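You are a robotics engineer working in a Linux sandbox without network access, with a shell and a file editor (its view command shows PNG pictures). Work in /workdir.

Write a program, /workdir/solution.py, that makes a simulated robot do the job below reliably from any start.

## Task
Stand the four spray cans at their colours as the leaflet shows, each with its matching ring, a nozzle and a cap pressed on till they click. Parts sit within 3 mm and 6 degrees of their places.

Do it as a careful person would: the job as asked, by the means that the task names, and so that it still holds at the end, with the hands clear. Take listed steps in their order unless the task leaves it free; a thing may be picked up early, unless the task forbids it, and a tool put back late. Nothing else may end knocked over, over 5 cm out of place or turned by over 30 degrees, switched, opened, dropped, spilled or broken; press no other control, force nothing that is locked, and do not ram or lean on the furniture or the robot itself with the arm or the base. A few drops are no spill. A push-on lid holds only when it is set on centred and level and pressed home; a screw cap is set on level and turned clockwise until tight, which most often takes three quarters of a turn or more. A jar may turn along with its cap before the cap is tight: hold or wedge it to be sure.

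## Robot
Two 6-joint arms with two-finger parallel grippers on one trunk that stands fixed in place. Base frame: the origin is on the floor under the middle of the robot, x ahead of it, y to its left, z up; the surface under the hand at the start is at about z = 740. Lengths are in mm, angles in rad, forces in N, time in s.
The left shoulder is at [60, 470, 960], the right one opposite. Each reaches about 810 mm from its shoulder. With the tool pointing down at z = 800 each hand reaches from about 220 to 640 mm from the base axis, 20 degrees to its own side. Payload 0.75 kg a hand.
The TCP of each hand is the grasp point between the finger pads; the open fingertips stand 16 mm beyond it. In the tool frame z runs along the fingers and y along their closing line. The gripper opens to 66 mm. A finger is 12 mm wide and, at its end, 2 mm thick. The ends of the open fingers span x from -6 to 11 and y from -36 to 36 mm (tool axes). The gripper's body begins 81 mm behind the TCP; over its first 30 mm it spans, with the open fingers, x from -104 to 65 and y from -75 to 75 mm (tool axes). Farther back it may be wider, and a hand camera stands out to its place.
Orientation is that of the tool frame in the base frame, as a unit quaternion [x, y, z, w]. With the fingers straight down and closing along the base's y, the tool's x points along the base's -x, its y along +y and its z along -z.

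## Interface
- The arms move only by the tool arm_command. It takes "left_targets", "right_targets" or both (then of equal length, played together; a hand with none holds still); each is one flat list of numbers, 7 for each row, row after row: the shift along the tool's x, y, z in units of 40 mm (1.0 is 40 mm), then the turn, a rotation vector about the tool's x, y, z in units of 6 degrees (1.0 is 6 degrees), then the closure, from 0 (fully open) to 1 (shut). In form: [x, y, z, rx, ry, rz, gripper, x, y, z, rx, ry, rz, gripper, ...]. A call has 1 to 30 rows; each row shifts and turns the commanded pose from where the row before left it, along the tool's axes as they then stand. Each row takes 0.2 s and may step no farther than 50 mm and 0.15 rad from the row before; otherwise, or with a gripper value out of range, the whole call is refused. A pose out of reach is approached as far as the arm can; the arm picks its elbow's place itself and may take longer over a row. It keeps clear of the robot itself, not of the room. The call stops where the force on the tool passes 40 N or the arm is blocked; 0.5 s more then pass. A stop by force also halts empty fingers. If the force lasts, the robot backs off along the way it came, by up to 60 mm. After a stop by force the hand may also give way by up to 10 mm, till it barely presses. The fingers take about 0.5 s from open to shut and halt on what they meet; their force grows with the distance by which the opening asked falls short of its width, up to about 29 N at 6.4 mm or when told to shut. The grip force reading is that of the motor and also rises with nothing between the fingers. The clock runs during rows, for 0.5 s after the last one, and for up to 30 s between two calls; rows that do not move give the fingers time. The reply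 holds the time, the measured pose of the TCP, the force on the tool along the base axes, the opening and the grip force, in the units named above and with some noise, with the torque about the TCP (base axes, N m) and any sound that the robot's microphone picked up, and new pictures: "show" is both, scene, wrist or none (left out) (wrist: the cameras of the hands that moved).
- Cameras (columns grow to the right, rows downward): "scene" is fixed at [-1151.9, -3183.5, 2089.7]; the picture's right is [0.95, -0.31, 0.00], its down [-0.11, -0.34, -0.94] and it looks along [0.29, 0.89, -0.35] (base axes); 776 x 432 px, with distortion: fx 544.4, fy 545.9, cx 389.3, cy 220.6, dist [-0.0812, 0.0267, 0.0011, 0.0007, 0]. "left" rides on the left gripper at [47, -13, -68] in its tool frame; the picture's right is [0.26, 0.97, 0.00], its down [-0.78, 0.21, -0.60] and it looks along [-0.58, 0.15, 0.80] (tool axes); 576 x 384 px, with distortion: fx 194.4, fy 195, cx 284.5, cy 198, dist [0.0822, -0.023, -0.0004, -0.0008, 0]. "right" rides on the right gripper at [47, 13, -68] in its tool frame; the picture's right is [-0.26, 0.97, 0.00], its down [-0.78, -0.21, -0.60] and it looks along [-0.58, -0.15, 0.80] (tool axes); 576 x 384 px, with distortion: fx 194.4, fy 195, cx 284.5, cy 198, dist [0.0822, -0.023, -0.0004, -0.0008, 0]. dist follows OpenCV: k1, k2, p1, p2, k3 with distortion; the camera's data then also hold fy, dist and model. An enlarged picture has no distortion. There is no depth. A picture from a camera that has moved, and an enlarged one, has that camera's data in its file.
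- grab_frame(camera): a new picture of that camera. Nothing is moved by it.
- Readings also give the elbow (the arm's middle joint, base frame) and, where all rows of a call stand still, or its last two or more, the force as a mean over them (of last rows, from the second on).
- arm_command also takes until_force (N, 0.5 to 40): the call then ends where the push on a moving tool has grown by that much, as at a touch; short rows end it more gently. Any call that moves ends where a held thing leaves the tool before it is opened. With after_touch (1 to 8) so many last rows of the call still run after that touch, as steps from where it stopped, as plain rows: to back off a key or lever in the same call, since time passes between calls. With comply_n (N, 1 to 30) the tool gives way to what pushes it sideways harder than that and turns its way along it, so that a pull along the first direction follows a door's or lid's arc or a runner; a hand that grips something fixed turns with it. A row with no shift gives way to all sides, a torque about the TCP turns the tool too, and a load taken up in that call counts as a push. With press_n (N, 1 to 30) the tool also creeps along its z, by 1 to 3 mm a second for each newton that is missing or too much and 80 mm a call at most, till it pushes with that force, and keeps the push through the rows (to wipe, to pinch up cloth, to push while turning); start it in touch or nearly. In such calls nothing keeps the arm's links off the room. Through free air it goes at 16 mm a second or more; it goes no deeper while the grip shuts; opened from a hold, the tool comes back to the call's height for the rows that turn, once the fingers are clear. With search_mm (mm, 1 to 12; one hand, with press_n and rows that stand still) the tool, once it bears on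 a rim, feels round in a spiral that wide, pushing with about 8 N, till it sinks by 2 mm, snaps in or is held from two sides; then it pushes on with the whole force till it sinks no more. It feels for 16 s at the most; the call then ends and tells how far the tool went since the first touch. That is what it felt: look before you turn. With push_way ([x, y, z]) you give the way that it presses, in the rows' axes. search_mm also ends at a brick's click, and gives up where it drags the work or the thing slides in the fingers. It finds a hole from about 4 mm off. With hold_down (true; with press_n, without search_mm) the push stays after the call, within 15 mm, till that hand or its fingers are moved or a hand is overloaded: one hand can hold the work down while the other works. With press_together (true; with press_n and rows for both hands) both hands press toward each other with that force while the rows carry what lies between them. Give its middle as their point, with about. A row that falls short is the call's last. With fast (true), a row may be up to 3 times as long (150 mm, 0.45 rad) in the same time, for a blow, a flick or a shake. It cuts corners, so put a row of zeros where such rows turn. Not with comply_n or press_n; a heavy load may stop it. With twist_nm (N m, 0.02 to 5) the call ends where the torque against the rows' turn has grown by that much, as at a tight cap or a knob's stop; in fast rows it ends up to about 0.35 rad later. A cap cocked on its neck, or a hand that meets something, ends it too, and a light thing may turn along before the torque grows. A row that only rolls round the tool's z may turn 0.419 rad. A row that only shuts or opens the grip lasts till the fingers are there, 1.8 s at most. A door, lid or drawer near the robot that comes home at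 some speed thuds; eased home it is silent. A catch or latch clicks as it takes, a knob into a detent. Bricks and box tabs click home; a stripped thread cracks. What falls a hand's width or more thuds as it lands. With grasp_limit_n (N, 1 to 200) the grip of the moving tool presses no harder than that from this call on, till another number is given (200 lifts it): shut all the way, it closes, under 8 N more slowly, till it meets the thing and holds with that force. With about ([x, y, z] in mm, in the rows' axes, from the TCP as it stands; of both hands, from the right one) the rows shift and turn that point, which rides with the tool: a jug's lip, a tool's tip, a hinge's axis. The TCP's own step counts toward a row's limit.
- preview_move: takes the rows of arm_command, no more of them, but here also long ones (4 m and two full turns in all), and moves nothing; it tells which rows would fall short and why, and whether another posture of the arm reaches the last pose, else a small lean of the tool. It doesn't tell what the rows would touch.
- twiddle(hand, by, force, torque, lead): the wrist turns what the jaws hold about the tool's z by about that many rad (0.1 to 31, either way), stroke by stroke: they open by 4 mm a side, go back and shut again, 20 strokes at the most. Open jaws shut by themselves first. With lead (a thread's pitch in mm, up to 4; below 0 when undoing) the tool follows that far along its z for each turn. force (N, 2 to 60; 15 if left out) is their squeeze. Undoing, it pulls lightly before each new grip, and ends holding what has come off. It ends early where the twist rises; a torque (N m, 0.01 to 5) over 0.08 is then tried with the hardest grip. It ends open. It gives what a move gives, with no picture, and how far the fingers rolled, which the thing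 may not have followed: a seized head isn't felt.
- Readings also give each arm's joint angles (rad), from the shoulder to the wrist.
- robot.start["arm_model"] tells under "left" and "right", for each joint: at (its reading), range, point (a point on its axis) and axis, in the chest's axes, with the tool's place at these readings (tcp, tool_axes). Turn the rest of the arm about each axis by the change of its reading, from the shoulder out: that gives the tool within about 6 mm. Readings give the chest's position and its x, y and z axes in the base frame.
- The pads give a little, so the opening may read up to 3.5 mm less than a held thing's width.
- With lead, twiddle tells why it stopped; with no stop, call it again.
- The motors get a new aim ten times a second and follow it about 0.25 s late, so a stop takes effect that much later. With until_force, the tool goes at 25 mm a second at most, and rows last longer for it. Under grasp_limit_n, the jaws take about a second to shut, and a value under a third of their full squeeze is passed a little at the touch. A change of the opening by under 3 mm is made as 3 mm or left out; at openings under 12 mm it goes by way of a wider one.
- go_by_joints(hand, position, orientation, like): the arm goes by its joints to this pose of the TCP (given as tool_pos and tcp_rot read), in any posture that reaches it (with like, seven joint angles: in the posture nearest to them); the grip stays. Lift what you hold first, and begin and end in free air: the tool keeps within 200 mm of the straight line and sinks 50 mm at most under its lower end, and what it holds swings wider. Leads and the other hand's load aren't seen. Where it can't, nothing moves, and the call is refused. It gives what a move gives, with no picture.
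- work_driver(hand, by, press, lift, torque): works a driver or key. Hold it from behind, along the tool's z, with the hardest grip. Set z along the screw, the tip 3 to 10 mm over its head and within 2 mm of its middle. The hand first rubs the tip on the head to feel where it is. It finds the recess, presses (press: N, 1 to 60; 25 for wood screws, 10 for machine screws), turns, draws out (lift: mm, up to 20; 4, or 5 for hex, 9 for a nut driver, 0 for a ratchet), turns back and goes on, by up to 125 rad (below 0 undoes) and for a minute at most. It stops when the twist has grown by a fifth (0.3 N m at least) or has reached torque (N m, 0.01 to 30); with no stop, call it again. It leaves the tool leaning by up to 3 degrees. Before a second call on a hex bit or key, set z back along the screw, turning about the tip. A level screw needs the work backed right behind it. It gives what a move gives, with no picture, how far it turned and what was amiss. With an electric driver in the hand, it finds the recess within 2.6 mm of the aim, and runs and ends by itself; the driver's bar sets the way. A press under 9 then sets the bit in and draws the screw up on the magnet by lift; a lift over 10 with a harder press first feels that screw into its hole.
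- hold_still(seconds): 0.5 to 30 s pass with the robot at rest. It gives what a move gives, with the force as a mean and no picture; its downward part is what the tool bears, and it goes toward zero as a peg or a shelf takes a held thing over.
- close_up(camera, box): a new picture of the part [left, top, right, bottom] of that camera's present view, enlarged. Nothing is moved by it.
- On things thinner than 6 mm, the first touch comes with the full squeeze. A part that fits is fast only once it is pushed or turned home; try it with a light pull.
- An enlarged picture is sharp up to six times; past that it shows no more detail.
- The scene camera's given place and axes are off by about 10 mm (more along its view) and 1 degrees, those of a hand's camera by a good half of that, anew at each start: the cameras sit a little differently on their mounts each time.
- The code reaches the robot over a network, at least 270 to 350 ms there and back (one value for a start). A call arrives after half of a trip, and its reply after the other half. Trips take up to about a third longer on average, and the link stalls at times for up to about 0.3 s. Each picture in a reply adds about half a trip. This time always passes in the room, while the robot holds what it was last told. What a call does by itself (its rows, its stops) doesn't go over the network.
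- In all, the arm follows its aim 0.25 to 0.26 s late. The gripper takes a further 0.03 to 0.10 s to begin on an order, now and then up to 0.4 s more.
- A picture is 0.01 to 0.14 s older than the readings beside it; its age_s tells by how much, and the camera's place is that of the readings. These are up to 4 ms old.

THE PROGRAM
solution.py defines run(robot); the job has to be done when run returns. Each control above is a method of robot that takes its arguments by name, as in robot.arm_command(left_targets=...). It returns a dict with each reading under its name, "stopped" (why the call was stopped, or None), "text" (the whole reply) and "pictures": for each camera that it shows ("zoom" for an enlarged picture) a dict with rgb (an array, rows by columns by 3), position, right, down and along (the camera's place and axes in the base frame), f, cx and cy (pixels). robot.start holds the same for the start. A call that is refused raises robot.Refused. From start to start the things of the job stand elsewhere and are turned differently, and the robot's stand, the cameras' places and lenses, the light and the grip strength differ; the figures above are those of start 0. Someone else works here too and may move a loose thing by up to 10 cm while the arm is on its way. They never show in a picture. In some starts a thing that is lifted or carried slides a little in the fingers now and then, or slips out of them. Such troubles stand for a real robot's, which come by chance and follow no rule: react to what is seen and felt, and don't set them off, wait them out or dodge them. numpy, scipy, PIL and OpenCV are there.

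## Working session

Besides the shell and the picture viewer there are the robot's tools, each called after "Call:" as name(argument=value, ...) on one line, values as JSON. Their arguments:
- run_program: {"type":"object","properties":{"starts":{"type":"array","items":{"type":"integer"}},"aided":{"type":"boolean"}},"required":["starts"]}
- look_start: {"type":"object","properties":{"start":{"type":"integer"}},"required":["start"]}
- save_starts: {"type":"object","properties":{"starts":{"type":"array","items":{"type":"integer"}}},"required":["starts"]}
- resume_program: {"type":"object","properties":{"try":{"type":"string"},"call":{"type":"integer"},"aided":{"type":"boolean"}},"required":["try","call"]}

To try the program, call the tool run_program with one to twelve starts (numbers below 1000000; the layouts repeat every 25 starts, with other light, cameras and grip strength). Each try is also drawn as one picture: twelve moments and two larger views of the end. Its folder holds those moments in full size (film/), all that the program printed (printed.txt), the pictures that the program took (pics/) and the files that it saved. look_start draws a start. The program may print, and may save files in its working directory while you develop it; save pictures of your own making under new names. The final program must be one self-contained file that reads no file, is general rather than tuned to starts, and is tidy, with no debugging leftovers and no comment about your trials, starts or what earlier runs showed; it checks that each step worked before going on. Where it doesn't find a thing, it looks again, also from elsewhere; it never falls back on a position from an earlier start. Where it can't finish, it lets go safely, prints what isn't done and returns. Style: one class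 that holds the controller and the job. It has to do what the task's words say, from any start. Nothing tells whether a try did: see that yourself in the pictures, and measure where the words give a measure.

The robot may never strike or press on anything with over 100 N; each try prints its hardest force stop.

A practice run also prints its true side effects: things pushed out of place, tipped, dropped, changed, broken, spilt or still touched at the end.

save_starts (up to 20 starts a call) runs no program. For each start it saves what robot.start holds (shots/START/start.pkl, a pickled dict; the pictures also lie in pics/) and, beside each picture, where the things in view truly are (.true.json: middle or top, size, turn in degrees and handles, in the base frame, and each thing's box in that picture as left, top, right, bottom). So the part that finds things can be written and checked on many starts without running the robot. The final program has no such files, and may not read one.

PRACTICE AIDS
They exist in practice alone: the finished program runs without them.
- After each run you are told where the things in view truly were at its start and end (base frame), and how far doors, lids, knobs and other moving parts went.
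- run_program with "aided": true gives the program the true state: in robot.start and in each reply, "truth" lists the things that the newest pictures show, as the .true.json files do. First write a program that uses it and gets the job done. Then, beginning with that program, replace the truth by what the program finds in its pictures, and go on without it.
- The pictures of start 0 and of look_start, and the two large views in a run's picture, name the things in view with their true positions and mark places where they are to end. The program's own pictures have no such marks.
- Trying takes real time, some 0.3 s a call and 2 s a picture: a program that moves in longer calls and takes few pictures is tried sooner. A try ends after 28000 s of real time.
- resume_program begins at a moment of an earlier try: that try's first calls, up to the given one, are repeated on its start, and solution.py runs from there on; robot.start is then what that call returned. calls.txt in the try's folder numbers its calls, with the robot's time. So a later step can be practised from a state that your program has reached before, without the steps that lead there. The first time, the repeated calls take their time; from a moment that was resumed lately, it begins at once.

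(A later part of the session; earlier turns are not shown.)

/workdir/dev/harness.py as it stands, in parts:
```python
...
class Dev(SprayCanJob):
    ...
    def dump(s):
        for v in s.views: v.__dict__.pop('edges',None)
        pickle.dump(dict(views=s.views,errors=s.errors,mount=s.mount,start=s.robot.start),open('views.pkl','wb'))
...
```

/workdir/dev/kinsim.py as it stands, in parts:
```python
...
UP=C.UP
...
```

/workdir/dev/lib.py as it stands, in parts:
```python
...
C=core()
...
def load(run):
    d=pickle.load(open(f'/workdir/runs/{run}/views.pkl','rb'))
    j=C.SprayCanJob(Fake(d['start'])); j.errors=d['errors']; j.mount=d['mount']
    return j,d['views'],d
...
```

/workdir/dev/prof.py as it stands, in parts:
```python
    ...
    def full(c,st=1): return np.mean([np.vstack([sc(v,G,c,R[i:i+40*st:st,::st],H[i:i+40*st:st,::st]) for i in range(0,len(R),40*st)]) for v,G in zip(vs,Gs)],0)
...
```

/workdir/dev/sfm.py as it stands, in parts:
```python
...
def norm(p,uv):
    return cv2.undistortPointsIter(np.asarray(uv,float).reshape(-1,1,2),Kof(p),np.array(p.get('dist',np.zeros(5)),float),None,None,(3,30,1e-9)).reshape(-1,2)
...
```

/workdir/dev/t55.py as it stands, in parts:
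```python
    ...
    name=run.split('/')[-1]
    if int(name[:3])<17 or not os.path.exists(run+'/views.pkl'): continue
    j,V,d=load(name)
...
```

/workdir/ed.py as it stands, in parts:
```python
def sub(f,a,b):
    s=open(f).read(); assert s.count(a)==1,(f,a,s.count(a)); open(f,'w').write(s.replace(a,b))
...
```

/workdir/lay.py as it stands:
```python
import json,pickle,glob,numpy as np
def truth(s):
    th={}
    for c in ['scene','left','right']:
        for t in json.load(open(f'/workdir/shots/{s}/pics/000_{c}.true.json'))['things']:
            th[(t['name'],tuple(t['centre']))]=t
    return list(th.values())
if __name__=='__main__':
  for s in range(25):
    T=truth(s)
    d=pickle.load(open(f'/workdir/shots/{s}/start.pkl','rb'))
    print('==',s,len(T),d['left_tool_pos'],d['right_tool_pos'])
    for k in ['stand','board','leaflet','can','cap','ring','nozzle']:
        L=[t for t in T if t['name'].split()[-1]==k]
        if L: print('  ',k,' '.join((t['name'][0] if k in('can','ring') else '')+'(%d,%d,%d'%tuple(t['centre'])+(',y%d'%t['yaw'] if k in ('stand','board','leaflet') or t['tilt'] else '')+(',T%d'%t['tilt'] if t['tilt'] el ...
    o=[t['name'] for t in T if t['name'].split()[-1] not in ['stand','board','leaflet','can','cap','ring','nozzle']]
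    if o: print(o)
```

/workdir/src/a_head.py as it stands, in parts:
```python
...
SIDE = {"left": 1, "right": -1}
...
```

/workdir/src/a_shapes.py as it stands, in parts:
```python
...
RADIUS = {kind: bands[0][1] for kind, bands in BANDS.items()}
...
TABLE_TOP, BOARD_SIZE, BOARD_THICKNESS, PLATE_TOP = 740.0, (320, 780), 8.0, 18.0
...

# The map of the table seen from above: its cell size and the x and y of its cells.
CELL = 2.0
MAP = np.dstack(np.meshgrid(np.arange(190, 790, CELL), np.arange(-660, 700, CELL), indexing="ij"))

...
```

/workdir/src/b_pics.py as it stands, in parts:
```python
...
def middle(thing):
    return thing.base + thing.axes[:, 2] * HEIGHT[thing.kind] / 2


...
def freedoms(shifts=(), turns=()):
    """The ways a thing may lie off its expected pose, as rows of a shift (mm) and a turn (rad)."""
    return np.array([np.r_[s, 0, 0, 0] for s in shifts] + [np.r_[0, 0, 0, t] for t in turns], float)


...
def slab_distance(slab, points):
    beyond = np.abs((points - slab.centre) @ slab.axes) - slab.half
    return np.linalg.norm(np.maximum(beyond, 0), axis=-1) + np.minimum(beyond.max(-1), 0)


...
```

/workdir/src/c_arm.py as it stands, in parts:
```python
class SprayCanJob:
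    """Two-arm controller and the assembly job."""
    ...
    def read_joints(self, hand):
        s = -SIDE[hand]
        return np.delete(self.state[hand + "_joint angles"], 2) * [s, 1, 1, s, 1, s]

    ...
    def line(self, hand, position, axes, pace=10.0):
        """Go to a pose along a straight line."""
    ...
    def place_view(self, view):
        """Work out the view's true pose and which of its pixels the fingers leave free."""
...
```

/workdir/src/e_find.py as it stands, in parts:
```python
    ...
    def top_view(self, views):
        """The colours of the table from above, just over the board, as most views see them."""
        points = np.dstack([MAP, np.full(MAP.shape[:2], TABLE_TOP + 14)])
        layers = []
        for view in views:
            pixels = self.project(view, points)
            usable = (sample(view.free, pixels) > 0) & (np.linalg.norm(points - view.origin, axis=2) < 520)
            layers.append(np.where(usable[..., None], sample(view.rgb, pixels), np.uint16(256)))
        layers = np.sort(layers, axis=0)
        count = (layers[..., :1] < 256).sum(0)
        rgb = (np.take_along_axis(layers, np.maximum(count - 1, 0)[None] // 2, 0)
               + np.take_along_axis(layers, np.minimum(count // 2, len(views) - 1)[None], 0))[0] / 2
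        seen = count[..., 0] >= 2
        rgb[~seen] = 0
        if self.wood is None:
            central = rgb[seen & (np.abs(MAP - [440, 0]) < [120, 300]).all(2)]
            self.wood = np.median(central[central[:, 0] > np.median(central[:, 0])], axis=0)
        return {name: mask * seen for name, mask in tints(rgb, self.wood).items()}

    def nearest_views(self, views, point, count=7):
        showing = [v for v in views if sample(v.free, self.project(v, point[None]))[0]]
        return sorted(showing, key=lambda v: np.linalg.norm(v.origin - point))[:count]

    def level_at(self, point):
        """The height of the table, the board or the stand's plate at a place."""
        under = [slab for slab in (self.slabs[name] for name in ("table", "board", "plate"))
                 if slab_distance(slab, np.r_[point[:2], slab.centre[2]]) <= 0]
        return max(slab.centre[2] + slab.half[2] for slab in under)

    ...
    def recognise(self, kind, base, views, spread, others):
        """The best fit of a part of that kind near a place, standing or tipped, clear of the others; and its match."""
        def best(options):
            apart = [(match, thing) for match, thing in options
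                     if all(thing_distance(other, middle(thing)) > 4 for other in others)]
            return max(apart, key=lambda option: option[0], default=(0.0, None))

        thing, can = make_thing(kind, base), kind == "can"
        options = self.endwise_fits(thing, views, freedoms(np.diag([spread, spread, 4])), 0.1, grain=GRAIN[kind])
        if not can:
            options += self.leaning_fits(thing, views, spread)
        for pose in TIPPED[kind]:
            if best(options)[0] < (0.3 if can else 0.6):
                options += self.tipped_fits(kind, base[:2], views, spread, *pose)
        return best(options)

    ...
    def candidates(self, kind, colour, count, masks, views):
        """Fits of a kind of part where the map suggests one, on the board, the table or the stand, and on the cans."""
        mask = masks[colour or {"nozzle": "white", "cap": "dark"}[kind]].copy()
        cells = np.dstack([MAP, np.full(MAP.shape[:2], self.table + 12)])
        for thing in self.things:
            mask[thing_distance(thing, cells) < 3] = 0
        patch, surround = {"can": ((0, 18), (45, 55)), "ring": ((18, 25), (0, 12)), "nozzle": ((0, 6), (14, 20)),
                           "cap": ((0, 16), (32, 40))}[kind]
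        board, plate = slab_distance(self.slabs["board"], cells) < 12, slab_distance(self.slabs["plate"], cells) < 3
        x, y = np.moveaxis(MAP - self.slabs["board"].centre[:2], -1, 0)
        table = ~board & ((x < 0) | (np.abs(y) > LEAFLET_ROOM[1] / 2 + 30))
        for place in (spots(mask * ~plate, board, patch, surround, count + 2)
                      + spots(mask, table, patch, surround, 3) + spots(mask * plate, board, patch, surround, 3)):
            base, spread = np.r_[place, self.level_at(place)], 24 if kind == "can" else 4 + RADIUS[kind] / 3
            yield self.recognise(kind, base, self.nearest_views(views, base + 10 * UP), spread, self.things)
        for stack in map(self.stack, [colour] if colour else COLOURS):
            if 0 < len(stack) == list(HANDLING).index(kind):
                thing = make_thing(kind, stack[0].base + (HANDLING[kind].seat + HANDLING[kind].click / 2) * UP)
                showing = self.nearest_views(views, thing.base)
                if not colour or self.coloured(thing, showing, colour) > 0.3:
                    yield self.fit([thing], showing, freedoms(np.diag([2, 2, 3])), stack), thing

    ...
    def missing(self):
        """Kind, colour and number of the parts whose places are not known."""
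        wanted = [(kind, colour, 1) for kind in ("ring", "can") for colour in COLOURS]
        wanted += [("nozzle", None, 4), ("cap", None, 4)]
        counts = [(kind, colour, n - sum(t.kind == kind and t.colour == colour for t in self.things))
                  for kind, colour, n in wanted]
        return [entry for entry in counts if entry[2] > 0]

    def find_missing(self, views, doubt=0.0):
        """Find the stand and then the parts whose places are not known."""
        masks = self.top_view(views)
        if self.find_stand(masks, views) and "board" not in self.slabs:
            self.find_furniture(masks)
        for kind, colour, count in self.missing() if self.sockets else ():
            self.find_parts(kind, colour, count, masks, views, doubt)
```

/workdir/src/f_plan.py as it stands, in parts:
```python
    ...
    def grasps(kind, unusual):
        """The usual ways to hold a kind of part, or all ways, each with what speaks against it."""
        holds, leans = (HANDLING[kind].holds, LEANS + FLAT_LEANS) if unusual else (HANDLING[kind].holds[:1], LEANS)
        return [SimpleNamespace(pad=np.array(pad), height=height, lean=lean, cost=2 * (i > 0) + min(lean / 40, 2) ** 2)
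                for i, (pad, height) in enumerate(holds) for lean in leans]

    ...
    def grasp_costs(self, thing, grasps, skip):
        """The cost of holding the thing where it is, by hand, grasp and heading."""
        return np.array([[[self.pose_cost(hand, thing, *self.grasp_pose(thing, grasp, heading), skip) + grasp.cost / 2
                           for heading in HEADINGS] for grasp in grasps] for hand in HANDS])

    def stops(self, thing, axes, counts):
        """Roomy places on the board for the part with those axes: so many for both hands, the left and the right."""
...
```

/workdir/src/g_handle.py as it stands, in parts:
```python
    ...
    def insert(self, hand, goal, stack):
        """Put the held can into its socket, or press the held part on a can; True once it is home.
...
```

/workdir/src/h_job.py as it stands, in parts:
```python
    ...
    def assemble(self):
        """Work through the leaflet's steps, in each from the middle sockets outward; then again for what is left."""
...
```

View /tmp/top28.png

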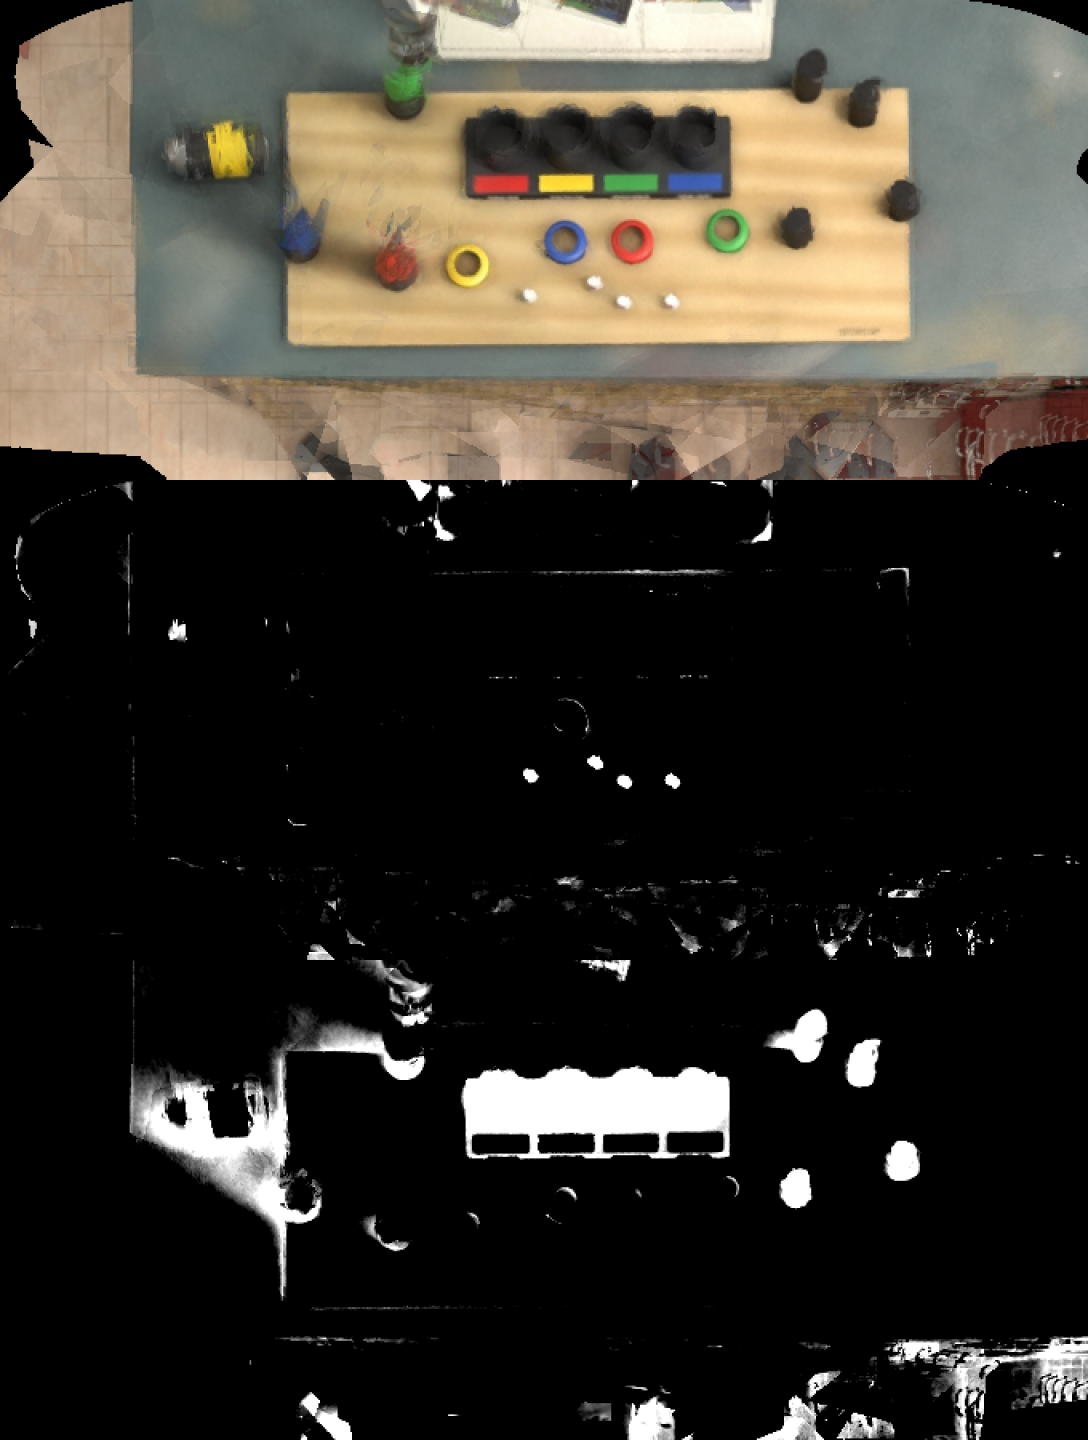

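View /tmp/top35.png

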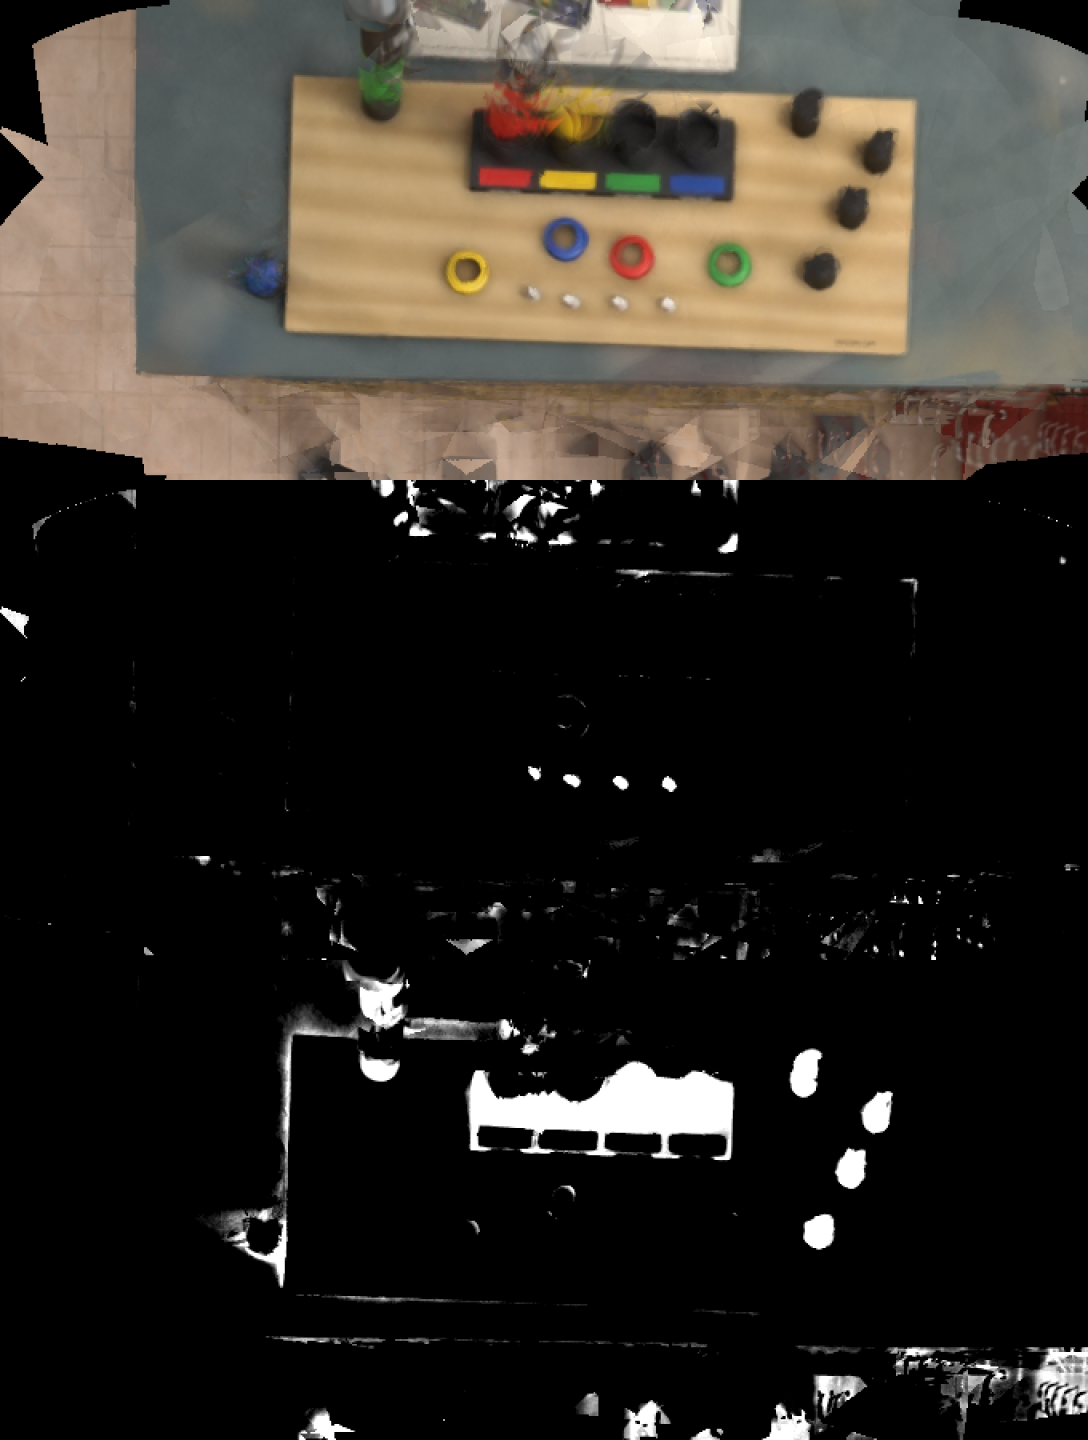

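```bash
cd /workdir; ls dev | tr '\n' ' '; grep -l "choose_move\|\.plan(" dev/*.py; ls shots | tr '\n' ' '
```

```text
base.py cal.py dropper.py e1.py e2.py e3.py e4.py e5.py e6.py e7.py e8.py e9.py ex1.py ex2.py ex3.py fing.py fitf.py fitm.py harness.py kin.py kinsim.py ks.sh lib.py off.py prof.py sfm.py slide.py stat.py t1.py t10.py t11.py t12.py t13.py t14.py t15.py t16.py t17.py t18.py t2.py t20.py t21.py t22.py t23.py t24.py t25.py t26.py t27.py t28.py t29.py t3.py t30.py t31.py t4.py t40.py t41.py t42.py t43.py t44.py t45.py t46.py t47.py t5.py t50.py t51.py t52.py t53.py t54.py t55.py t56.py t57.py t58.py t59.py t6.py t60.py t61.py t7.py t8.py t9.py vis.py dev/e2.py
dev/e8.py
dev/t29.py
dev/t5.py
0 1 10 11 12 13 14 15 16 17 18 19 2 20 21 22 23 24 3 4 5 6 7 8 9 
```

```bash
cd /workdir; cat dev/kinsim.py; cat dev/ks.sh; cat dev/t29.py; cat dev/harness.py; cat dev/e4.py; cat mk.sh
```

```text
from lib import *
from lay import truth
from types import SimpleNamespace as NS
import time,re
UP=C.UP
class K(C.SprayCanJob):
    def __init__(s,start):
        st=pickle.load(open(f'/workdir/shots/{start}/start.pkl','rb')); super().__init__(NS(start=st,Refused=ValueError))
        s.q={h:s.read_joints(h) for h in C.HANDS}; s.w={h:66. for h in C.HANDS}; s.trace=[]; s.log=[]; s.mount={h:(np.array([47.,-13*C.SIDE[h],-68]),None) for h in C.HANDS}
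        T=truth(start); S=[t for t in T if t['name']=='can stand'][0]
        R=C.rot_z(np.radians((S['yaw']+180)%180-90)); c=np.array(S['centre'])
        s.to_tags=-R[:,0]
        s.sockets={col:C.make_thing('socket',np.r_[c[:2],758]+R@[12,120-80*i,0],colour=col) for i,col in enumerate(C.COLOURS)}
        s.slabs['plate']=C.make_slab(np.r_[c[:2],748],R,[96,330,20])
        m=np.zeros(C.MAP.shape[:2]); bc=c[:2]-R[:2,0]*70
        if start in (2,11): bc=np.array([420,50. if start==2 else -50.])
        m[(np.abs(C.MAP-bc)<[160,390]).all(2)]=1; s.find_furniture({'wood':m})
        rnd=np.random.default_rng(start)
        seen=set()
        for t in T:
            k=t['name'].split()[-1]
            if k in C.HANDLING:
                A=C.rot_z(np.radians(t['yaw']-90))
                if t['tilt']>45: A=C.rot_z(np.radians(t['yaw']+90))@C.rot_y(np.pi/2)
                s.things.append(C.make_thing(k,np.array(t['centre'])-A[:,2]*C.HEIGHT[k]/2,A,t['name'].split()[0] if k in('can','ring') else None))
        # fill in parts hidden in the start pictures
        for k,col,n in s.missing():
            for _ in range(n):
                for _ in range(999):
                    p=np.r_[bc+[-112 if k=='nozzle' else rnd.uniform(-110,110),rnd.uniform(-150,150) if k!='cap' else rnd.uniform(-370,-200)],748]
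                    if min(np.linalg.norm((t.base-p)[:2]) for t in s.things)>(32 if k=='nozzle' else 65) and C.slab_distance(s.slabs['plate'],p)>40: break
                s.things.append(C.make_thing(k,p,C.rot_z(rnd.uniform(0,6.3)),col))
    def pose(s,h): return s.forward(h,s.q[h])
    def joints(s,h): return s.q[h]
    def width(s,h): return s.w[h]
    def visit(s,h,q):
        s.q[h]=np.array(q)
        if s.strain(q)>100: s.bad+=1
        if s.held[h]: s.carry_along(h,*s.pose(h)); s.trace.append(s.held[h].base.copy())
    bad=0
    def go_by_joints(s,h,q): s.visit(h,q); return True
    def follow(s,h,path):
        for q in path: s.visit(h,q)
        return True
    def send(s,h,p): return True
    def grip(s,h,c,rows=4):
        s.closure[h]=c; s.w[h]=66*(1-c) if c<1 else 2*C.RADIUS[s.last_moved.kind]-1.5; return True
    def locate(s,h,t): return True
    def take_aim(s,*a): return True
    def press(s,*a): s.clicks+=1
    def take_stock(s,lost=None): s.log.append('STOCK')
    def test_offset(s,*a): return 0
    def rep(s,*a): pass
    def tell(s,*a): pass
    def note(s,*a,**k):
        if a[0]=='PLAN': s.trace=[]; s.cur=a
        if a[0]=='NO PLAN': s.log.append('NOPLAN-'+a[1])
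        if a[0]=='ROWS swing': s.log.append('~')
        if a[0]=='delivered':
            P=np.array(s.trace); ds=np.linalg.norm(np.diff(P,axis=0),axis=1); h=P[1:,2]-748
            s.stats.append((s.cur[1],ds.sum(),(ds*(h>60)).sum(),h.max()))
            s.log.append('%s%s%d(%d)%s%s'%(s.cur[1][:3],'' if s.cur[-1] else '>',s.cur[6],s.cur[3],'^%d'%h.max() if s.cur[1]=='can' else '','' if a[1] else 'FAIL'))
    stats=[]
if __name__=='__main__':
    for st in map(int,sys.argv[1:]):
        t=time.time(); j=K(st); j.assemble(); print(st,' '.join(j.log),'bad',j.bad,'%ds'%(time.time()-t),flush=True)
    for k in C.HANDLING:
        S=np.array([x[1:] for x in K.stats if x[0]==k]); print(k,len(S),'len, high len, max h',S.mean(0))
#!/bin/bash
# ks.sh "starts A" "starts B"
cd /workdir/dev; python3 kinsim.py $1 > /tmp/k1.txt 2>&1 & sleep 3; python3 kinsim.py $2 > /tmp/k2.txt 2>&1; wait; cat /tmp/k1.txt /tmp/k2.txt
from kinsim import *
C.OUTLET_HIDDEN[:]=0
j=K(int(sys.argv[1]))
for kind in ('ring','nozzle','cap'):
    t=sorted([t for t in j.things if t.kind==kind],key=lambda t:abs(t.base[1]))[0]
    goal=j.stops(t,np.eye(3),(0,0,1))[0]; goal.axes=C.rot_y(np.pi); goal.base=goal.base+UP*C.HEIGHT[kind]
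    for _ in range(4):
        t0=time.time(); m=j.plan(t,goal,True); print(kind,m.cost,m.hand,m.grasp.height,m.grasp.lean,m.heading,m.goal.base,m.goal.axes[:,2],m.last,round(time.time()-t0))
        if not np.isfinite(m.cost): break
        t.base,t.axes=m.goal.base,m.goal.axes
        if m.last: break


import pickle,time,os,traceback
np.set_printoptions(precision=2,suppress=True,linewidth=220)
LOG=open('log.txt','w')
def say(*a): print(*a,file=LOG,flush=True)
class Dev(SprayCanJob):
    def __init__(s,robot):
        super().__init__(robot); s.views=[]; s.truth={}; s.ncall=0
    def call(s,name,**k):
        o=super().call(name,**k); s.ncall+=1
        ex=[l for l in o['text'].split('\n') if l and not l.startswith(('left_','right_','time_s','chest','pictures','truth','left joints','right joints','head pan','taken','stops so far')) and 'times; it has' not in l]
        if ex: say('   !',s.ncall,name,ex)
        if o.get('stopped'): say('   ! STOPPED',s.ncall,name,o['stopped'])
        if 'truth' in o: s.truth=o['truth']
        for h in HANDS:
            if s.held[h] and not s.holding(h): say('   ! NOT HOLDING',s.ncall,h,s.width(h),s.pose(h)[0])
        return o
    def make_view(s,h,p):
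        v=super().make_view(h,p); v.truth=s.truth; v.things=[SimpleNamespace(**t.__dict__) for t in s.things]; v.n=len(s.views); v.call=s.ncall; s.views.append(v)
        for o in s.views[:-34]: o.__dict__.pop("edges",None)
        return v
    def note(s,*a,view=None,things=()):
        say('[%d t%.0f]'%(s.ncall,s.state['time_s']),*[round(float(x),2) if isinstance(x,(float,np.floating)) else x for x in a],'' if view is None else 'v%d'%view.n)
        if view is not None:
            im=np.ascontiguousarray(view.rgb[...,::-1])
            for t in things:
                for u in s.project(view,s.visible_edges([t],view,s.others(t) if 0 else [])[0]): cv2.circle(im,tuple(np.round(u*16).astype(int)),12,(0,255,0),-1,cv2.LINE_AA,4)
            cv2.imwrite('fit_%03d_%s.jpg'%(view.n,a[0].split()[0]),im)
    def find_missing(s,views,*a):
        super().find_missing(views,*a)
        T={}
        for v in views:
            for t in v.truth: T[t['name'],tuple(t['centre'])]=t
        for t in T.values():
            k=t['name'].split()[-1]
            if k in HANDLING:
                m=[x for x in s.things if x.kind==k and np.linalg.norm(middle(x)-t['centre'])<14]
                tilt=np.degrees(np.arccos(np.clip(m[0].axes[2,2],-1,1))) if m else None
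                if t['tilt']>3 or not m or tilt>8: say('   ODD',t['name'],t['centre'],'tilt',t['tilt'],'found',tilt and round(tilt))
    def test_offset(s,*a): return 0
    def tell(s,name):
        for t in s.truth:
            if name in t['name']: say('   truth',t['name'],t['centre'],'tilt',t.get('tilt'),'yaw',t.get('yaw'))
    def rep(s,h,p=None,R=None,tag=''):
        P,A=s.pose(h)
        say(tag,s.ncall,'t%.1f'%s.state['time_s'],h[0],P if p is None else P-p,'' if R is None else np.degrees(turn_between(R,A)),'F',s.state[h+'_contact_force'],'w',s.width(h),s.state[h+'_grip_force'])
    def dump(s):
        for v in s.views: v.__dict__.pop('edges',None)
        pickle.dump(dict(views=s.views,errors=s.errors,mount=s.mount,start=s.robot.start),open('views.pkl','wb'))
    def find(s,name):
        return [np.array(t['centre']) for t in s.truth if name in t['name']]
def run(robot):
    j=Dev(robot)
    try: experiment(j)
    except Exception: say(traceback.format_exc()); print('CRASH')
    j.dump(); print('stacks',{c:len(j.stack(c)) for c in COLOURS},'cpu',round(time.process_time()))
def experiment(j):
    j.take_stock()
    for h in HANDS: e=j.errors[h]; say(h,np.degrees(e[:6]),e[6:9],np.degrees(e[9:]))
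    j.assemble(); j.finish()
#!/bin/bash
cd /workdir; cat src/a_*.py src/stations.py src/b_*.py src/[c-y]_*.py dev/harness.py "$@" > solution.py; python3 -m py_compile solution.py
```

```bash
cd /workdir; ls -d runs/*/views.pkl | sed 's/runs\///; s/\/views.pkl//' | tr '\n' ' '; df -h /workdir | tail -1; cat ed.py; python3 - <<'E'
import sys; sys.path.insert(0,'/workdir')
from lay import truth
for s in range(25):
    T=truth(s)
    S=[t for t in T if t['name']=='can stand'][0]
    print(s,[round(x) for x in S['centre'][:2]],round(S['yaw']),'cans',[(round(t['centre'][0]),round(t['centre'][1]))+(('L',) if t['tilt']>45 else ()) for t in T if t['name'].endswith('spray can')],'caps',[(round(t['centre'][0]),round(t['centre'][1])) for t in T if t['name'].endswith('cap')])
E
```

```text
017_start6 018_start10 018_start11 018_start13 018_start3 019_start14 019_start15 019_start16 019_start6 020_start6 021_start14 021_start15 021_start3 021_start6 022_start17 022_start9 023_start15 023_start21 023_start4 023_start6 024_start15 024_start21 024_start4 025_start16 025_start18 025_start19 025_start2 025_start20 025_start7 026_start2 026_start22 026_start23 026_start24 027_start25 027_start26 027_start27 027_start28 027_start29 027_start30 027_start52 028_start28 028_start29 028_start31 028_start32 028_start33 028_start35 028_start36 028_start37 /dev/vda        252G   16G   66G  19% /
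def sub(f,a,b):
    s=open(f).read(); assert s.count(a)==1,(f,a,s.count(a)); open(f,'w').write(s.replace(a,b))
def cut(f,a,b,new):
    s=open(f).read(); assert s.count(a)==1,(f,a,s.count(a)); i=s.index(a); k=s.index(b,i) if b else len(s); open(f,'w').write(s[:i]+new+s[k:])
0 [550, -52] -89 cans [(425, 151), (531, 386), (559, 176), (445, 259)] caps [(503, -277), (503, -465), (636, -305)]
1 [490, 50] -90 cans [(462, 301), (535, 403), (552, 315), (378, 363)] caps [(400, -223), (419, -308), (503, -214)]
2 [523, 49] 95 cans [(410, 303), (499, 541, 'L'), (548, 318), (388, 534, 'L')] caps [(429, -187), (439, -342), (523, -206)]
3 [587, -47] -89 cans [(445, 204), (584, 432, 'L'), (659, 194), (480, 324)] caps [(493, -296), (528, -429), (679, -308)]
4 [443, 100] -91 cans [(376, 345), (412, 441), (510, 330), (299, 388)] caps [(297, -180), (370, -224), (433, -128)]
5 [541, -49] -92 cans [(512, 182), (561, 325), (593, 157), (433, 238)] caps [(395, -240), (481, -401), (575, -264)]
6 [440, 50] -90 cans [(304, 248), (449, 540, 'L'), (453, 262), (349, 428)] caps [(293, -225), (405, -271), (433, -169), (440, -356)]
7 [599, 39] -90 cans [(470, 249), (534, 474), (600, 270), (452, 383)] caps [(501, -232), (559, -302), (652, -178)]
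8 [540, -50] -90 cans [(470, 195), (569, 430, 'L'), (603, 199), (461, 447, 'L')] caps [(487, -287), (476, -354), (624, -290)]
9 [490, -50] -90 cans [(324, 155), (457, 272), (511, 165), (326, 236)] caps [(433, -293), (455, -398), (542, -295)]
10 [591, -48] -91 cans [(527, 199), (594, 448, 'L'), (654, 231), (435, 374)] caps [(449, -322), (526, -360), (639, -300)]
11 [532, -57] -91 cans [(347, 163), (481, 276), (526, 170), (343, 434, 'L')] caps [(371, -319), (420, -375), (568, -292)]
12 [490, 0] -90 cans [(382, 216), (491, 288), (571, 262), (362, 365)] caps [(472, -216), (420, -325), (542, -225)]
13 [497, -96] -90 cans [(381, 142), (411, 340), (553, 220), (418, 239)] caps [(361, -356), (465, -435), (506, -305)]
14 [588, 57] -89 cans [(473, 266), (613, 410), (570, 294), (477, 543, 'L')] caps [(477, -197), (564, -277), (628, -207)]
15 [440, 0] -90 cans [(299, 243), (474, 352), (500, 272), (358, 367)] caps [(386, -262), (398, -406), (502, -213)]
16 [489, -5] -90 cans [(417, 240), (474, 481, 'L'), (485, 236), (373, 480, 'L')] caps [(359, -299), (451, -322), (483, -231)]
17 [540, -50] -90 cans [(513, 186), (578, 387), (611, 222), (389, 453, 'L')] caps [(407, -274), (484, -381), (532, -274)]
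18 [490, -50] -90 cans [(383, 186), (509, 337), (537, 195), (420, 311)] caps [(402, -272), (433, -407), (528, -321)]
19 [490, 50] -90 cans [(420, 295), (525, 409), (538, 294), (443, 419)] caps [(365, -175), (420, -275), (460, -199)]
20 [493, -6] -90 cans [(334, 244), (439, 481, 'L'), (524, 239), (332, 477, 'L')] caps [(374, -257), (435, -360), (513, -214)]
21 [440, -50] -90 cans [(370, 195), (468, 442, 'L'), (526, 211), (360, 335)] caps [(300, -314), (370, -375), (490, -265)]
22 [497, 57] -90 cans [(428, 302), (524, 547, 'L'), (528, 302), (431, 420)] caps [(355, -171), (460, -414), (543, -154)]
23 [488, -42] -89 cans [(438, 198), (376, 383), (547, 214), (334, 235)] caps [(329, -271), (434, -356), (472, -268)]
24 [490, 100] -90 cans [(366, 299), (461, 465), (546, 349), (345, 392)] caps [(386, -145), (437, -320), (560, -119)]
```

```bash
cd /workdir; cp -r src /tmp/src_v6; cat > /tmp/e.py <<'E'
import sys; sys.path.insert(0,'/workdir')
from ed import *
f='/workdir/src/e_find.py'
sub(f,'''        board, plate = slab_distance(self.slabs["board"], cells) < 12, slab_distance(self.slabs["plate"], cells) < 3
''','''        board, plate = slab_distance(self.slabs["board"], cells) < 32, slab_distance(self.slabs["plate"], cells) < 3
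''')
sub(f,'''            base, spread = np.r_[place, self.level_at(place)], 24 if kind == "can" else 4 + RADIUS[kind] / 3
            yield self.recognise(kind, base, self.nearest_views(views, base + 10 * UP), spread, self.things)
''','''            showing = self.nearest_views(views, np.r_[place, MAP_HEIGHT])
            if showing:
                eye = np.mean([view.origin for view in showing], axis=0)
                place = place + (eye[:2] - place) * OVER_MAP[kind] / (eye[2] - MAP_HEIGHT)
                spread = 24 if kind == "can" else 4 + RADIUS[kind] / 2
                yield self.recognise(kind, np.r_[place, self.level_at(place)], showing, spread, self.things)
''')
sub(f,'''np.full(MAP.shape[:2], TABLE_TOP + 14)])''','''np.full(MAP.shape[:2], MAP_HEIGHT)])''')
sub(f,'''freedoms(np.diag([spread, spread, 4])), 0.1''','''freedoms(np.diag([spread, spread, 8])), 0.1''')
f='/workdir/src/a_shapes.py'
sub(f,'''# The map of the table seen from above: its cell size and the x and y of its cells.
CELL = 2.0
''','''# The map of the table seen from above: its cell size, its height, how much higher each kind of part shows its colour,
# and the x and y of the cells.
CELL, MAP_HEIGHT, OVER_MAP = 2.0, TABLE_TOP + 14, {"can": 20, "ring": 0, "nozzle": 2, "cap": 12}
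''')
E
python3 /tmp/e.py
cat > dev/t62.py <<'E'
from lib import *
import kinsim,time
from types import SimpleNamespace as NS
def survey(run):
    j,V,d=load(run)
    V=[v for v in V if v.f<250][:30]
    for v in V: j.place_view(v)
    notes=[]
    j.note=lambda *a,**k: notes.append(a)
    t=time.time(); j.find_missing(V)
    T={}
    for v in V:
        for x in v.truth: T[x['name'],tuple(x['centre'])]=x
    odd=[]
    for x in T.values():
        k=x['name'].split()[-1]
        if k in C.HANDLING:
            m=[y for y in j.things if y.kind==k and np.linalg.norm(C.middle(y)-x['centre'])<14]
            tilt=np.degrees(np.arccos(np.clip(m[0].axes[2,2],-1,1))) if m else None
            if not m or abs(tilt-x['tilt'])>8: odd.append((x['name'],x['centre'],tilt))
    low={k:round(min([n[3] for n in notes if n[0]=='found?' and n[1]==k and any(n[4] is t.base for t in j.things)]+[9]),2) for k in C.HANDLING}
    false={k:round(max([n[3] for n in notes if n[0]=='found?' and n[1]==k and n[4] is not None and all(np.linalg.norm(n[4]-t.base)>25 for t in j.things if t.kind==k)]+[0]),2) for k in C.HANDLING}
    print(run,'missing',j.missing(),'odd',odd,'low',list(low.values()),'false',list(false.values()),'n',len(notes),'%ds'%(time.time()-t),flush=True)
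    pickle.dump(dict(things=j.things,sockets=j.sockets,slabs=j.slabs,table=j.table,to_tags=j.to_tags,start={k:v for k,v in d['start'].items() if k!='pictures'}),open(f'/tmp/state_{run}.pkl','wb'))
if __name__=='__main__':
    for r in sys.argv[1:]: survey(r)
E
cd dev; (OMP_NUM_THREADS=1 python3 t62.py 028_start28 028_start35 018_start11 018_start13 021_start14 024_start15 025_start16 022_start17 022_start9 024_start21 024_start4 025_start18 021_start3 > /tmp/a1.txt 2>&1 & OMP_NUM_THREADS=1 python3 t62.py 025_start19 025_start20 025_start7 026_start22 026_start23 026_start24 027_start25 027_start26 027_start27 027_start30 028_start31 028_start33 028_start37 > /tmp/a2.txt 2>&1; wait); cat /tmp/a1.txt /tmp/a2.txt
```

```text
Still running in the background as job /tmp/bash_jobs.1000/9fcece58899a (pid 9883).
```

```bash
cd /workdir; cat > dev/t63.py <<'E'
from kinsim import *
class R(K):
    def __init__(s,run):
        d=pickle.load(open(f'/tmp/state_{run}.pkl','rb'))
        C.SprayCanJob.__init__(s,NS(start=d['start'],Refused=ValueError))
        s.q={h:s.read_joints(h) for h in C.HANDS}; s.w={h:66. for h in C.HANDS}; s.trace=[]; s.log=[]; s.mount={h:(np.array([47.,-13*C.SIDE[h],-68]),None) for h in C.HANDS}
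        for k in ('things','sockets','slabs','table','to_tags'): setattr(s,k,d[k])
    def show_outlet(s,h): s.log.append('SHOW'); return True
    def settle(s,h,p,a,*r): return s.line(h,p,a)
if __name__=='__main__':
    for st in sys.argv[1:]:
        t=time.time(); j=R(st); j.assemble(); print(st,' '.join(j.log),'bad',j.bad,'%ds'%(time.time()-t),flush=True)
E
sleep 200; cat /tmp/a1.txt /tmp/a2.txt
```

```text
028_start28 missing [] odd [] low [0.35, 0.55, 0.63, 0.63] false [0.16, 0, 0, 0] n 26 120s
028_start35 missing [] odd [] low [0.34, 0.52, 0.61, 0.61] false [0.17, 0, 0, 0] n 29 166s
018_start11 missing [] odd [('yellow spray can', [543.0, -16.0, 861.0], None), ('red spray can', [544.0, 64.0, 858.0], None), ('yellow spray can', [542.0, -18.0, 823.0], None), ('red spray can', [544.0, 63.0, 823.0], None), ('green spray can', [310.0, 101.0, 826.0], None), ('green spray can', [541.0, -97.0, 858.0], None), ('green spray can', [542.0, -96.0, 823.0], None), ('blue spray can', [312.0, 100.0, 827.0], None), ('blue spray can', [540.0, -176.0, 857.0], None)] low [0.39, 0.54, 0.61, 0.57] false [0.13, 0, 0, 0] n 24 74s
018_start13 missing [] odd [('red spray can', [507.0, 23.0, 862.0], None), ('red spray can', [508.0, 23.0, 823.0], None), ('yellow spray can', [300.0, 82.0, 826.0], None), ('yellow spray can', [509.0, -57.0, 858.0], None), ('yellow spray can', [507.0, -56.0, 823.0], None), ('green spray can', [299.0, 82.0, 824.0], None), ('green spray can', [507.0, -135.0, 858.0], None), ('green spray can', [507.0, -136.0, 823.0], None), ('blue spray can', [299.0, 82.0, 824.0], None)] low [0.35, 0.32, 0.42, 0.78] false [0.12, 0.29, 0.3, 0] n 44 109s
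021_start14 missing [] odd [] low [0.39, 0.56, 0.61, 0.66] false [0.16, 0, 0, 0] n 26 111s
024_start15 missing [] odd [] low [0.49, 0.6, 0.58, 0.62] false [0, 0, 0, 0.08] n 22 29s
025_start16 missing [] odd [] low [0.33, 0.52, 0.65, 0.7] false [0.15, 0, 0, 0] n 33 241s
025_start19 missing [] odd [] low [0.43, 0.6, 0.67, 0.8] false [0, 0, 0, 0] n 21 22s
025_start20 missing [] odd [] low [0.41, 0.61, 0.73, 0.81] false [0, 0, 0, 0] n 21 34s
025_start7 missing [] odd [('yellow spray can', [534.0, 474.0, 805.0], None), ('green spray can', [600.0, 270.0, 813.0], None), ('blue spray can', [452.0, 383.0, 813.0], None)] low [0.49, 0.56, 0.59, 0.69] false [0, 0, 0, 0] n 21 24s
026_start22 missing [] odd [] low [0.33, 0.53, 0.64, 0.6] false [0.17, 0, 0, 0.11] n 31 164s
026_start23 missing [] odd [] low [0.46, 0.61, 0.72, 0.82] false [0, 0, 0, 0] n 21 21s
026_start24 missing [] odd [] low [0.45, 0.58, 0.67, 0.71] false [0, 0, 0, 0] n 21 21s
027_start25 missing [] odd [] low [0.43, 0.48, 0.68, 0.59] false [0, 0, 0, 0] n 21 23s
027_start26 missing [] odd [] low [0.45, 0.58, 0.65, 0.8] false [0, 0, 0, 0] n 21 20s
027_start27 missing [] odd [] low [0.43, 0.55, 0.67, 0.56] false [0, 0, 0, 0] n 21 35s
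027_start30 missing [] odd [] low [0.36, 0.55, 0.69, 0.73] false [0.17, 0, 0, 0] n 26 89s
028_start31 missing [] odd [] low [0.43, 0.55, 0.58, 0.64] false [0, 0, 0, 0] n 21 27s
028_start33 missing [] odd [] low [0.31, 0.56, 0.68, 0.64] false [0.19, 0, 0, 0] n 30 183s
028_start37 missing [] odd [] low [0.38, 0.58, 0.65, 0.67] false [0.17, 0, 0, 0] n 25 90s
```

```bash
cd /workdir; head -50 runs/025_start7/log.txt | cut -c1-200; cat /tmp/a1.txt | tail -6 | cut -c1-300
```

```text
[64 t82] stand [0.01, 0.55] 
[64 t82] found? ring red 0.58 [488.73   7.29 747.25] [0. 0. 1.] 
[64 t82] found? ring yellow 0.56 [487.02 172.34 746.14] [0. 0. 1.] 
[64 t82] found? ring green 0.57 [ 466.41 -119.39  746.99] [0. 0. 1.] 
[64 t82] found? ring blue 0.62 [487.9   90.12 746.87] [0. 0. 1.] 
[64 t82] found? can red 0.53 [460.71 256.09 744.65] [0. 0. 1.] 
[64 t82] found? can yellow 0.5 [519.92 483.02 736.98] [0. 0. 1.] 
[64 t82] found? can green 0.49 [590.19 280.4  744.58] [0. 0. 1.] 
[64 t82] found? can blue 0.53 [439.74 390.49 745.55] [0. 0. 1.] 
[64 t82] found? nozzle None 0.64 [412.1  -42.65 747.86] [0. 0. 1.] 
[64 t82] found? nozzle None 0.63 [411.83  75.94 744.82] [0. 0. 1.] 
[64 t82] found? nozzle None 0.7 [410.72 135.82 745.12] [0. 0. 1.] 
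[64 t82] found? nozzle None 0.61 [413.14  39.92 747.46] [0. 0. 1.] 
[64 t82] outlet 0.1 172 35 
[64 t82] outlet 0.08 174 46 
[64 t82] outlet 0.1 176 36 
[64 t82] outlet 0.09 191 41 
[64 t82] found? cap None 0.86 [ 559.88 -290.67  745.34] [0. 0. 1.] 
[64 t82] found? cap None 0.77 [ 501.08 -221.23  745.77] [0. 0. 1.] 
[64 t82] found? cap None 0.69 [ 620.78 -350.85  742.16] [-0.06 -0.23  0.97] 
[64 t82] found? cap None 0.8 [ 649.82 -164.8   745.6 ] [0. 0. 1.] 
   ODD yellow spray can [534.0, 474.0, 805.0] tilt 0 found None
   ODD green spray can [600.0, 270.0, 813.0] tilt 0 found None
   ODD blue spray can [452.0, 383.0, 813.0] tilt 0 found None
   ODD black safety cap [618.0, -366.0, 759.0] tilt 15 found 14
[64 t82] missing [] 
left [ 1.16  0.13  0.53 -0.3   3.52  1.67] [-3.22 -1.08  7.11] [ 0.39 -0.26  0.2 ]
right [ 0.23  0.19 -0.13  2.64 -0.68 -2.23] [-3.19  4.93  0.58] [-0.05 -0.16 -0.26]
[64 t82] PLAN can green 5.51 left 80 62 270 0 [590.19 280.4  744.58] [603.61   9.64 755.61] [0. 0. 1.] True 
[68 t120] locate socket 1.01 [ 1.04 -0.37  0.47] [0. 0. 1.] v30
[73 t133] locate can 0.73 [ 0.61 -0.24  1.16] [0. 0. 1.] v31
[75 t139] at part [-0.09 -0.38  2.45] 
[76 t141] gripped 50.0 
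[77 t143] pick held 
[87 t166] held can 0.65 0.6 [1.24 0.37 2.24] [ 0. -0.  1.] v32
[92 t175] held can 0.7 0.65 [-0.23  0.12  0.38] [-0.   -0.01  1.  ] v33
hover 93 t177.5 l [ 0.06 -0.72 29.18] [-0.15 -0.12 -0.09] F [3.8, -4.3, -3.2] w 50.0 32.9
  lower 94 t179.4 l [-0.17 -0.59 23.6 ] [-0.01  0.11 -0.05] F [-4.9, 6.5, -0.1] w 50.0 33.4
  lower 95 t181.3 l [-0.24 -0.4  16.56] [-0.03 -0.03 -0.28] F [2.3, -1.1, -2.0] w 50.0 32.6
  lower 96 t183.2 l [ 0.41 -0.11 14.73] [-0.26 -0.38  0.18] F [0.5, -1.1, -1.4] w 50.0 32.8
  lower 97 t185.0 l [ 0.55  0.32 10.36] [-0.1   0.05 -0.17] F [-1.9, 3.4, -1.3] w 50.0 33.1
  lower 98 t186.9 l [ 0.77 -0.24  3.63] [-0.13  0.    0.08] F [0.8, 0.2, -1.8] w 50.0 32.8
  lower 99 t188.8 l [-0.92  0.67 -1.33] [-0.04 -0.05 -0.12] F [-1.1, 3.2, 1.0] w 50.0 33.4
[102 t195] delivered True 
   truth green spray can [609.0, -1.0, 823.0] tilt 0 yaw 34.0
   truth green colour ring [469.0, -128.0, 754.0] tilt 0 yaw 50.0
[103 t195] locate can 0.76 [0.01 1.74 0.32] [0. 0. 1.] v34
[103 t195] seated [0.01 1.74 0.32] 
[103 t195] PLAN can blue 13.45 left 80 70 10 0 [439.74 390.49 745.55] [ 400.   -180.    745.61] [0. 0. 1.] False 
[108 t210] locate can 0.64 [-1.72  0.25  0.2 ] [0. 0. 1.] v35
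028_start35 missing [] odd [] low [0.34, 0.52, 0.61, 0.61] false [0.17, 0, 0, 0] n 29 166s
018_start11 missing [] odd [('yellow spray can', [543.0, -16.0, 861.0], None), ('red spray can', [544.0, 64.0, 858.0], None), ('yellow spray can', [542.0, -18.0, 823.0], None), ('red spray can', [544.0, 63.0, 823.0], None), ('green spray can', [310.0, 101.0, 826.0], None), ('green spray can', [541.0
018_start13 missing [] odd [('red spray can', [507.0, 23.0, 862.0], None), ('red spray can', [508.0, 23.0, 823.0], None), ('yellow spray can', [300.0, 82.0, 826.0], None), ('yellow spray can', [509.0, -57.0, 858.0], None), ('yellow spray can', [507.0, -56.0, 823.0], None), ('green spray can', [299.0
021_start14 missing [] odd [] low [0.39, 0.56, 0.61, 0.66] false [0.16, 0, 0, 0] n 26 111s
024_start15 missing [] odd [] low [0.49, 0.6, 0.58, 0.62] false [0, 0, 0, 0.08] n 22 29s
025_start16 missing [] odd [] low [0.33, 0.52, 0.65, 0.7] false [0.15, 0, 0, 0] n 33 241s
```

```bash
cd /workdir/dev; cat > /tmp/t.py <<'E'
import sys; sys.path.insert(0,'/workdir/dev')
from t63 import *
j=R('028_start35')
for c in ('red','yellow'):
    t=[t for t in j.things if t.kind=='can' and t.colour==c][0]; t.base=j.sockets[c].base.copy(); t.axes=np.eye(3); t.done=c
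t=[t for t in j.things if t.kind=='can' and t.colour=='green'][0]
print(j.slabs['board'].centre, j.slabs['plate'].centre)
S=j.stops(t,np.eye(3),(14,1,1))
g=j.grasps('can',False)
for s in S:
    c=j.grasp_costs(s,g,[t]); print(s.base,[round(np.linalg.norm(s.base-j.shoulder[h])) for h in C.HANDS],c.min((1,2)))
E
python3 /tmp/t.py
```

```text
[520.   -50.   742.65] [589.75 -53.83 750.65]
[420.   220.   750.65] [486, 806] [0.01  inf]
[520.   180.   750.65] [583, 823] [0.08  inf]
[460.   220.   750.65] [516, 825] [0.01  inf]
[420.   260.   750.65] [466, 840] [0.01  inf]
[500.   220.   750.65] [548, 845] [0.01  inf]
[460.   260.   750.65] [498, 858] [0.01  inf]
[500.   260.   750.65] [531, 878] [0.01  inf]
[500.   300.   750.65] [516, 911] [0.01  inf]
[ 520.   -280.    750.65] [904, 540] [ inf 0.01]
[500.    60.   750.65] [637, 720] [0.29 2.17]
[ 400.   -260.    750.65] [832, 451] [ inf 0.01]
[480.   180.   750.65] [552, 802] [0.01  inf]
[420.   180.   750.65] [507, 772] [0.01 6.83]
[ 400.   -380.    750.65] [939, 409] [ inf 0.01]
[420.   300.   750.65] [450, 875] [0.2 inf]
[ 480.   -280.    750.65] [885, 506] [ inf 0.01]
```

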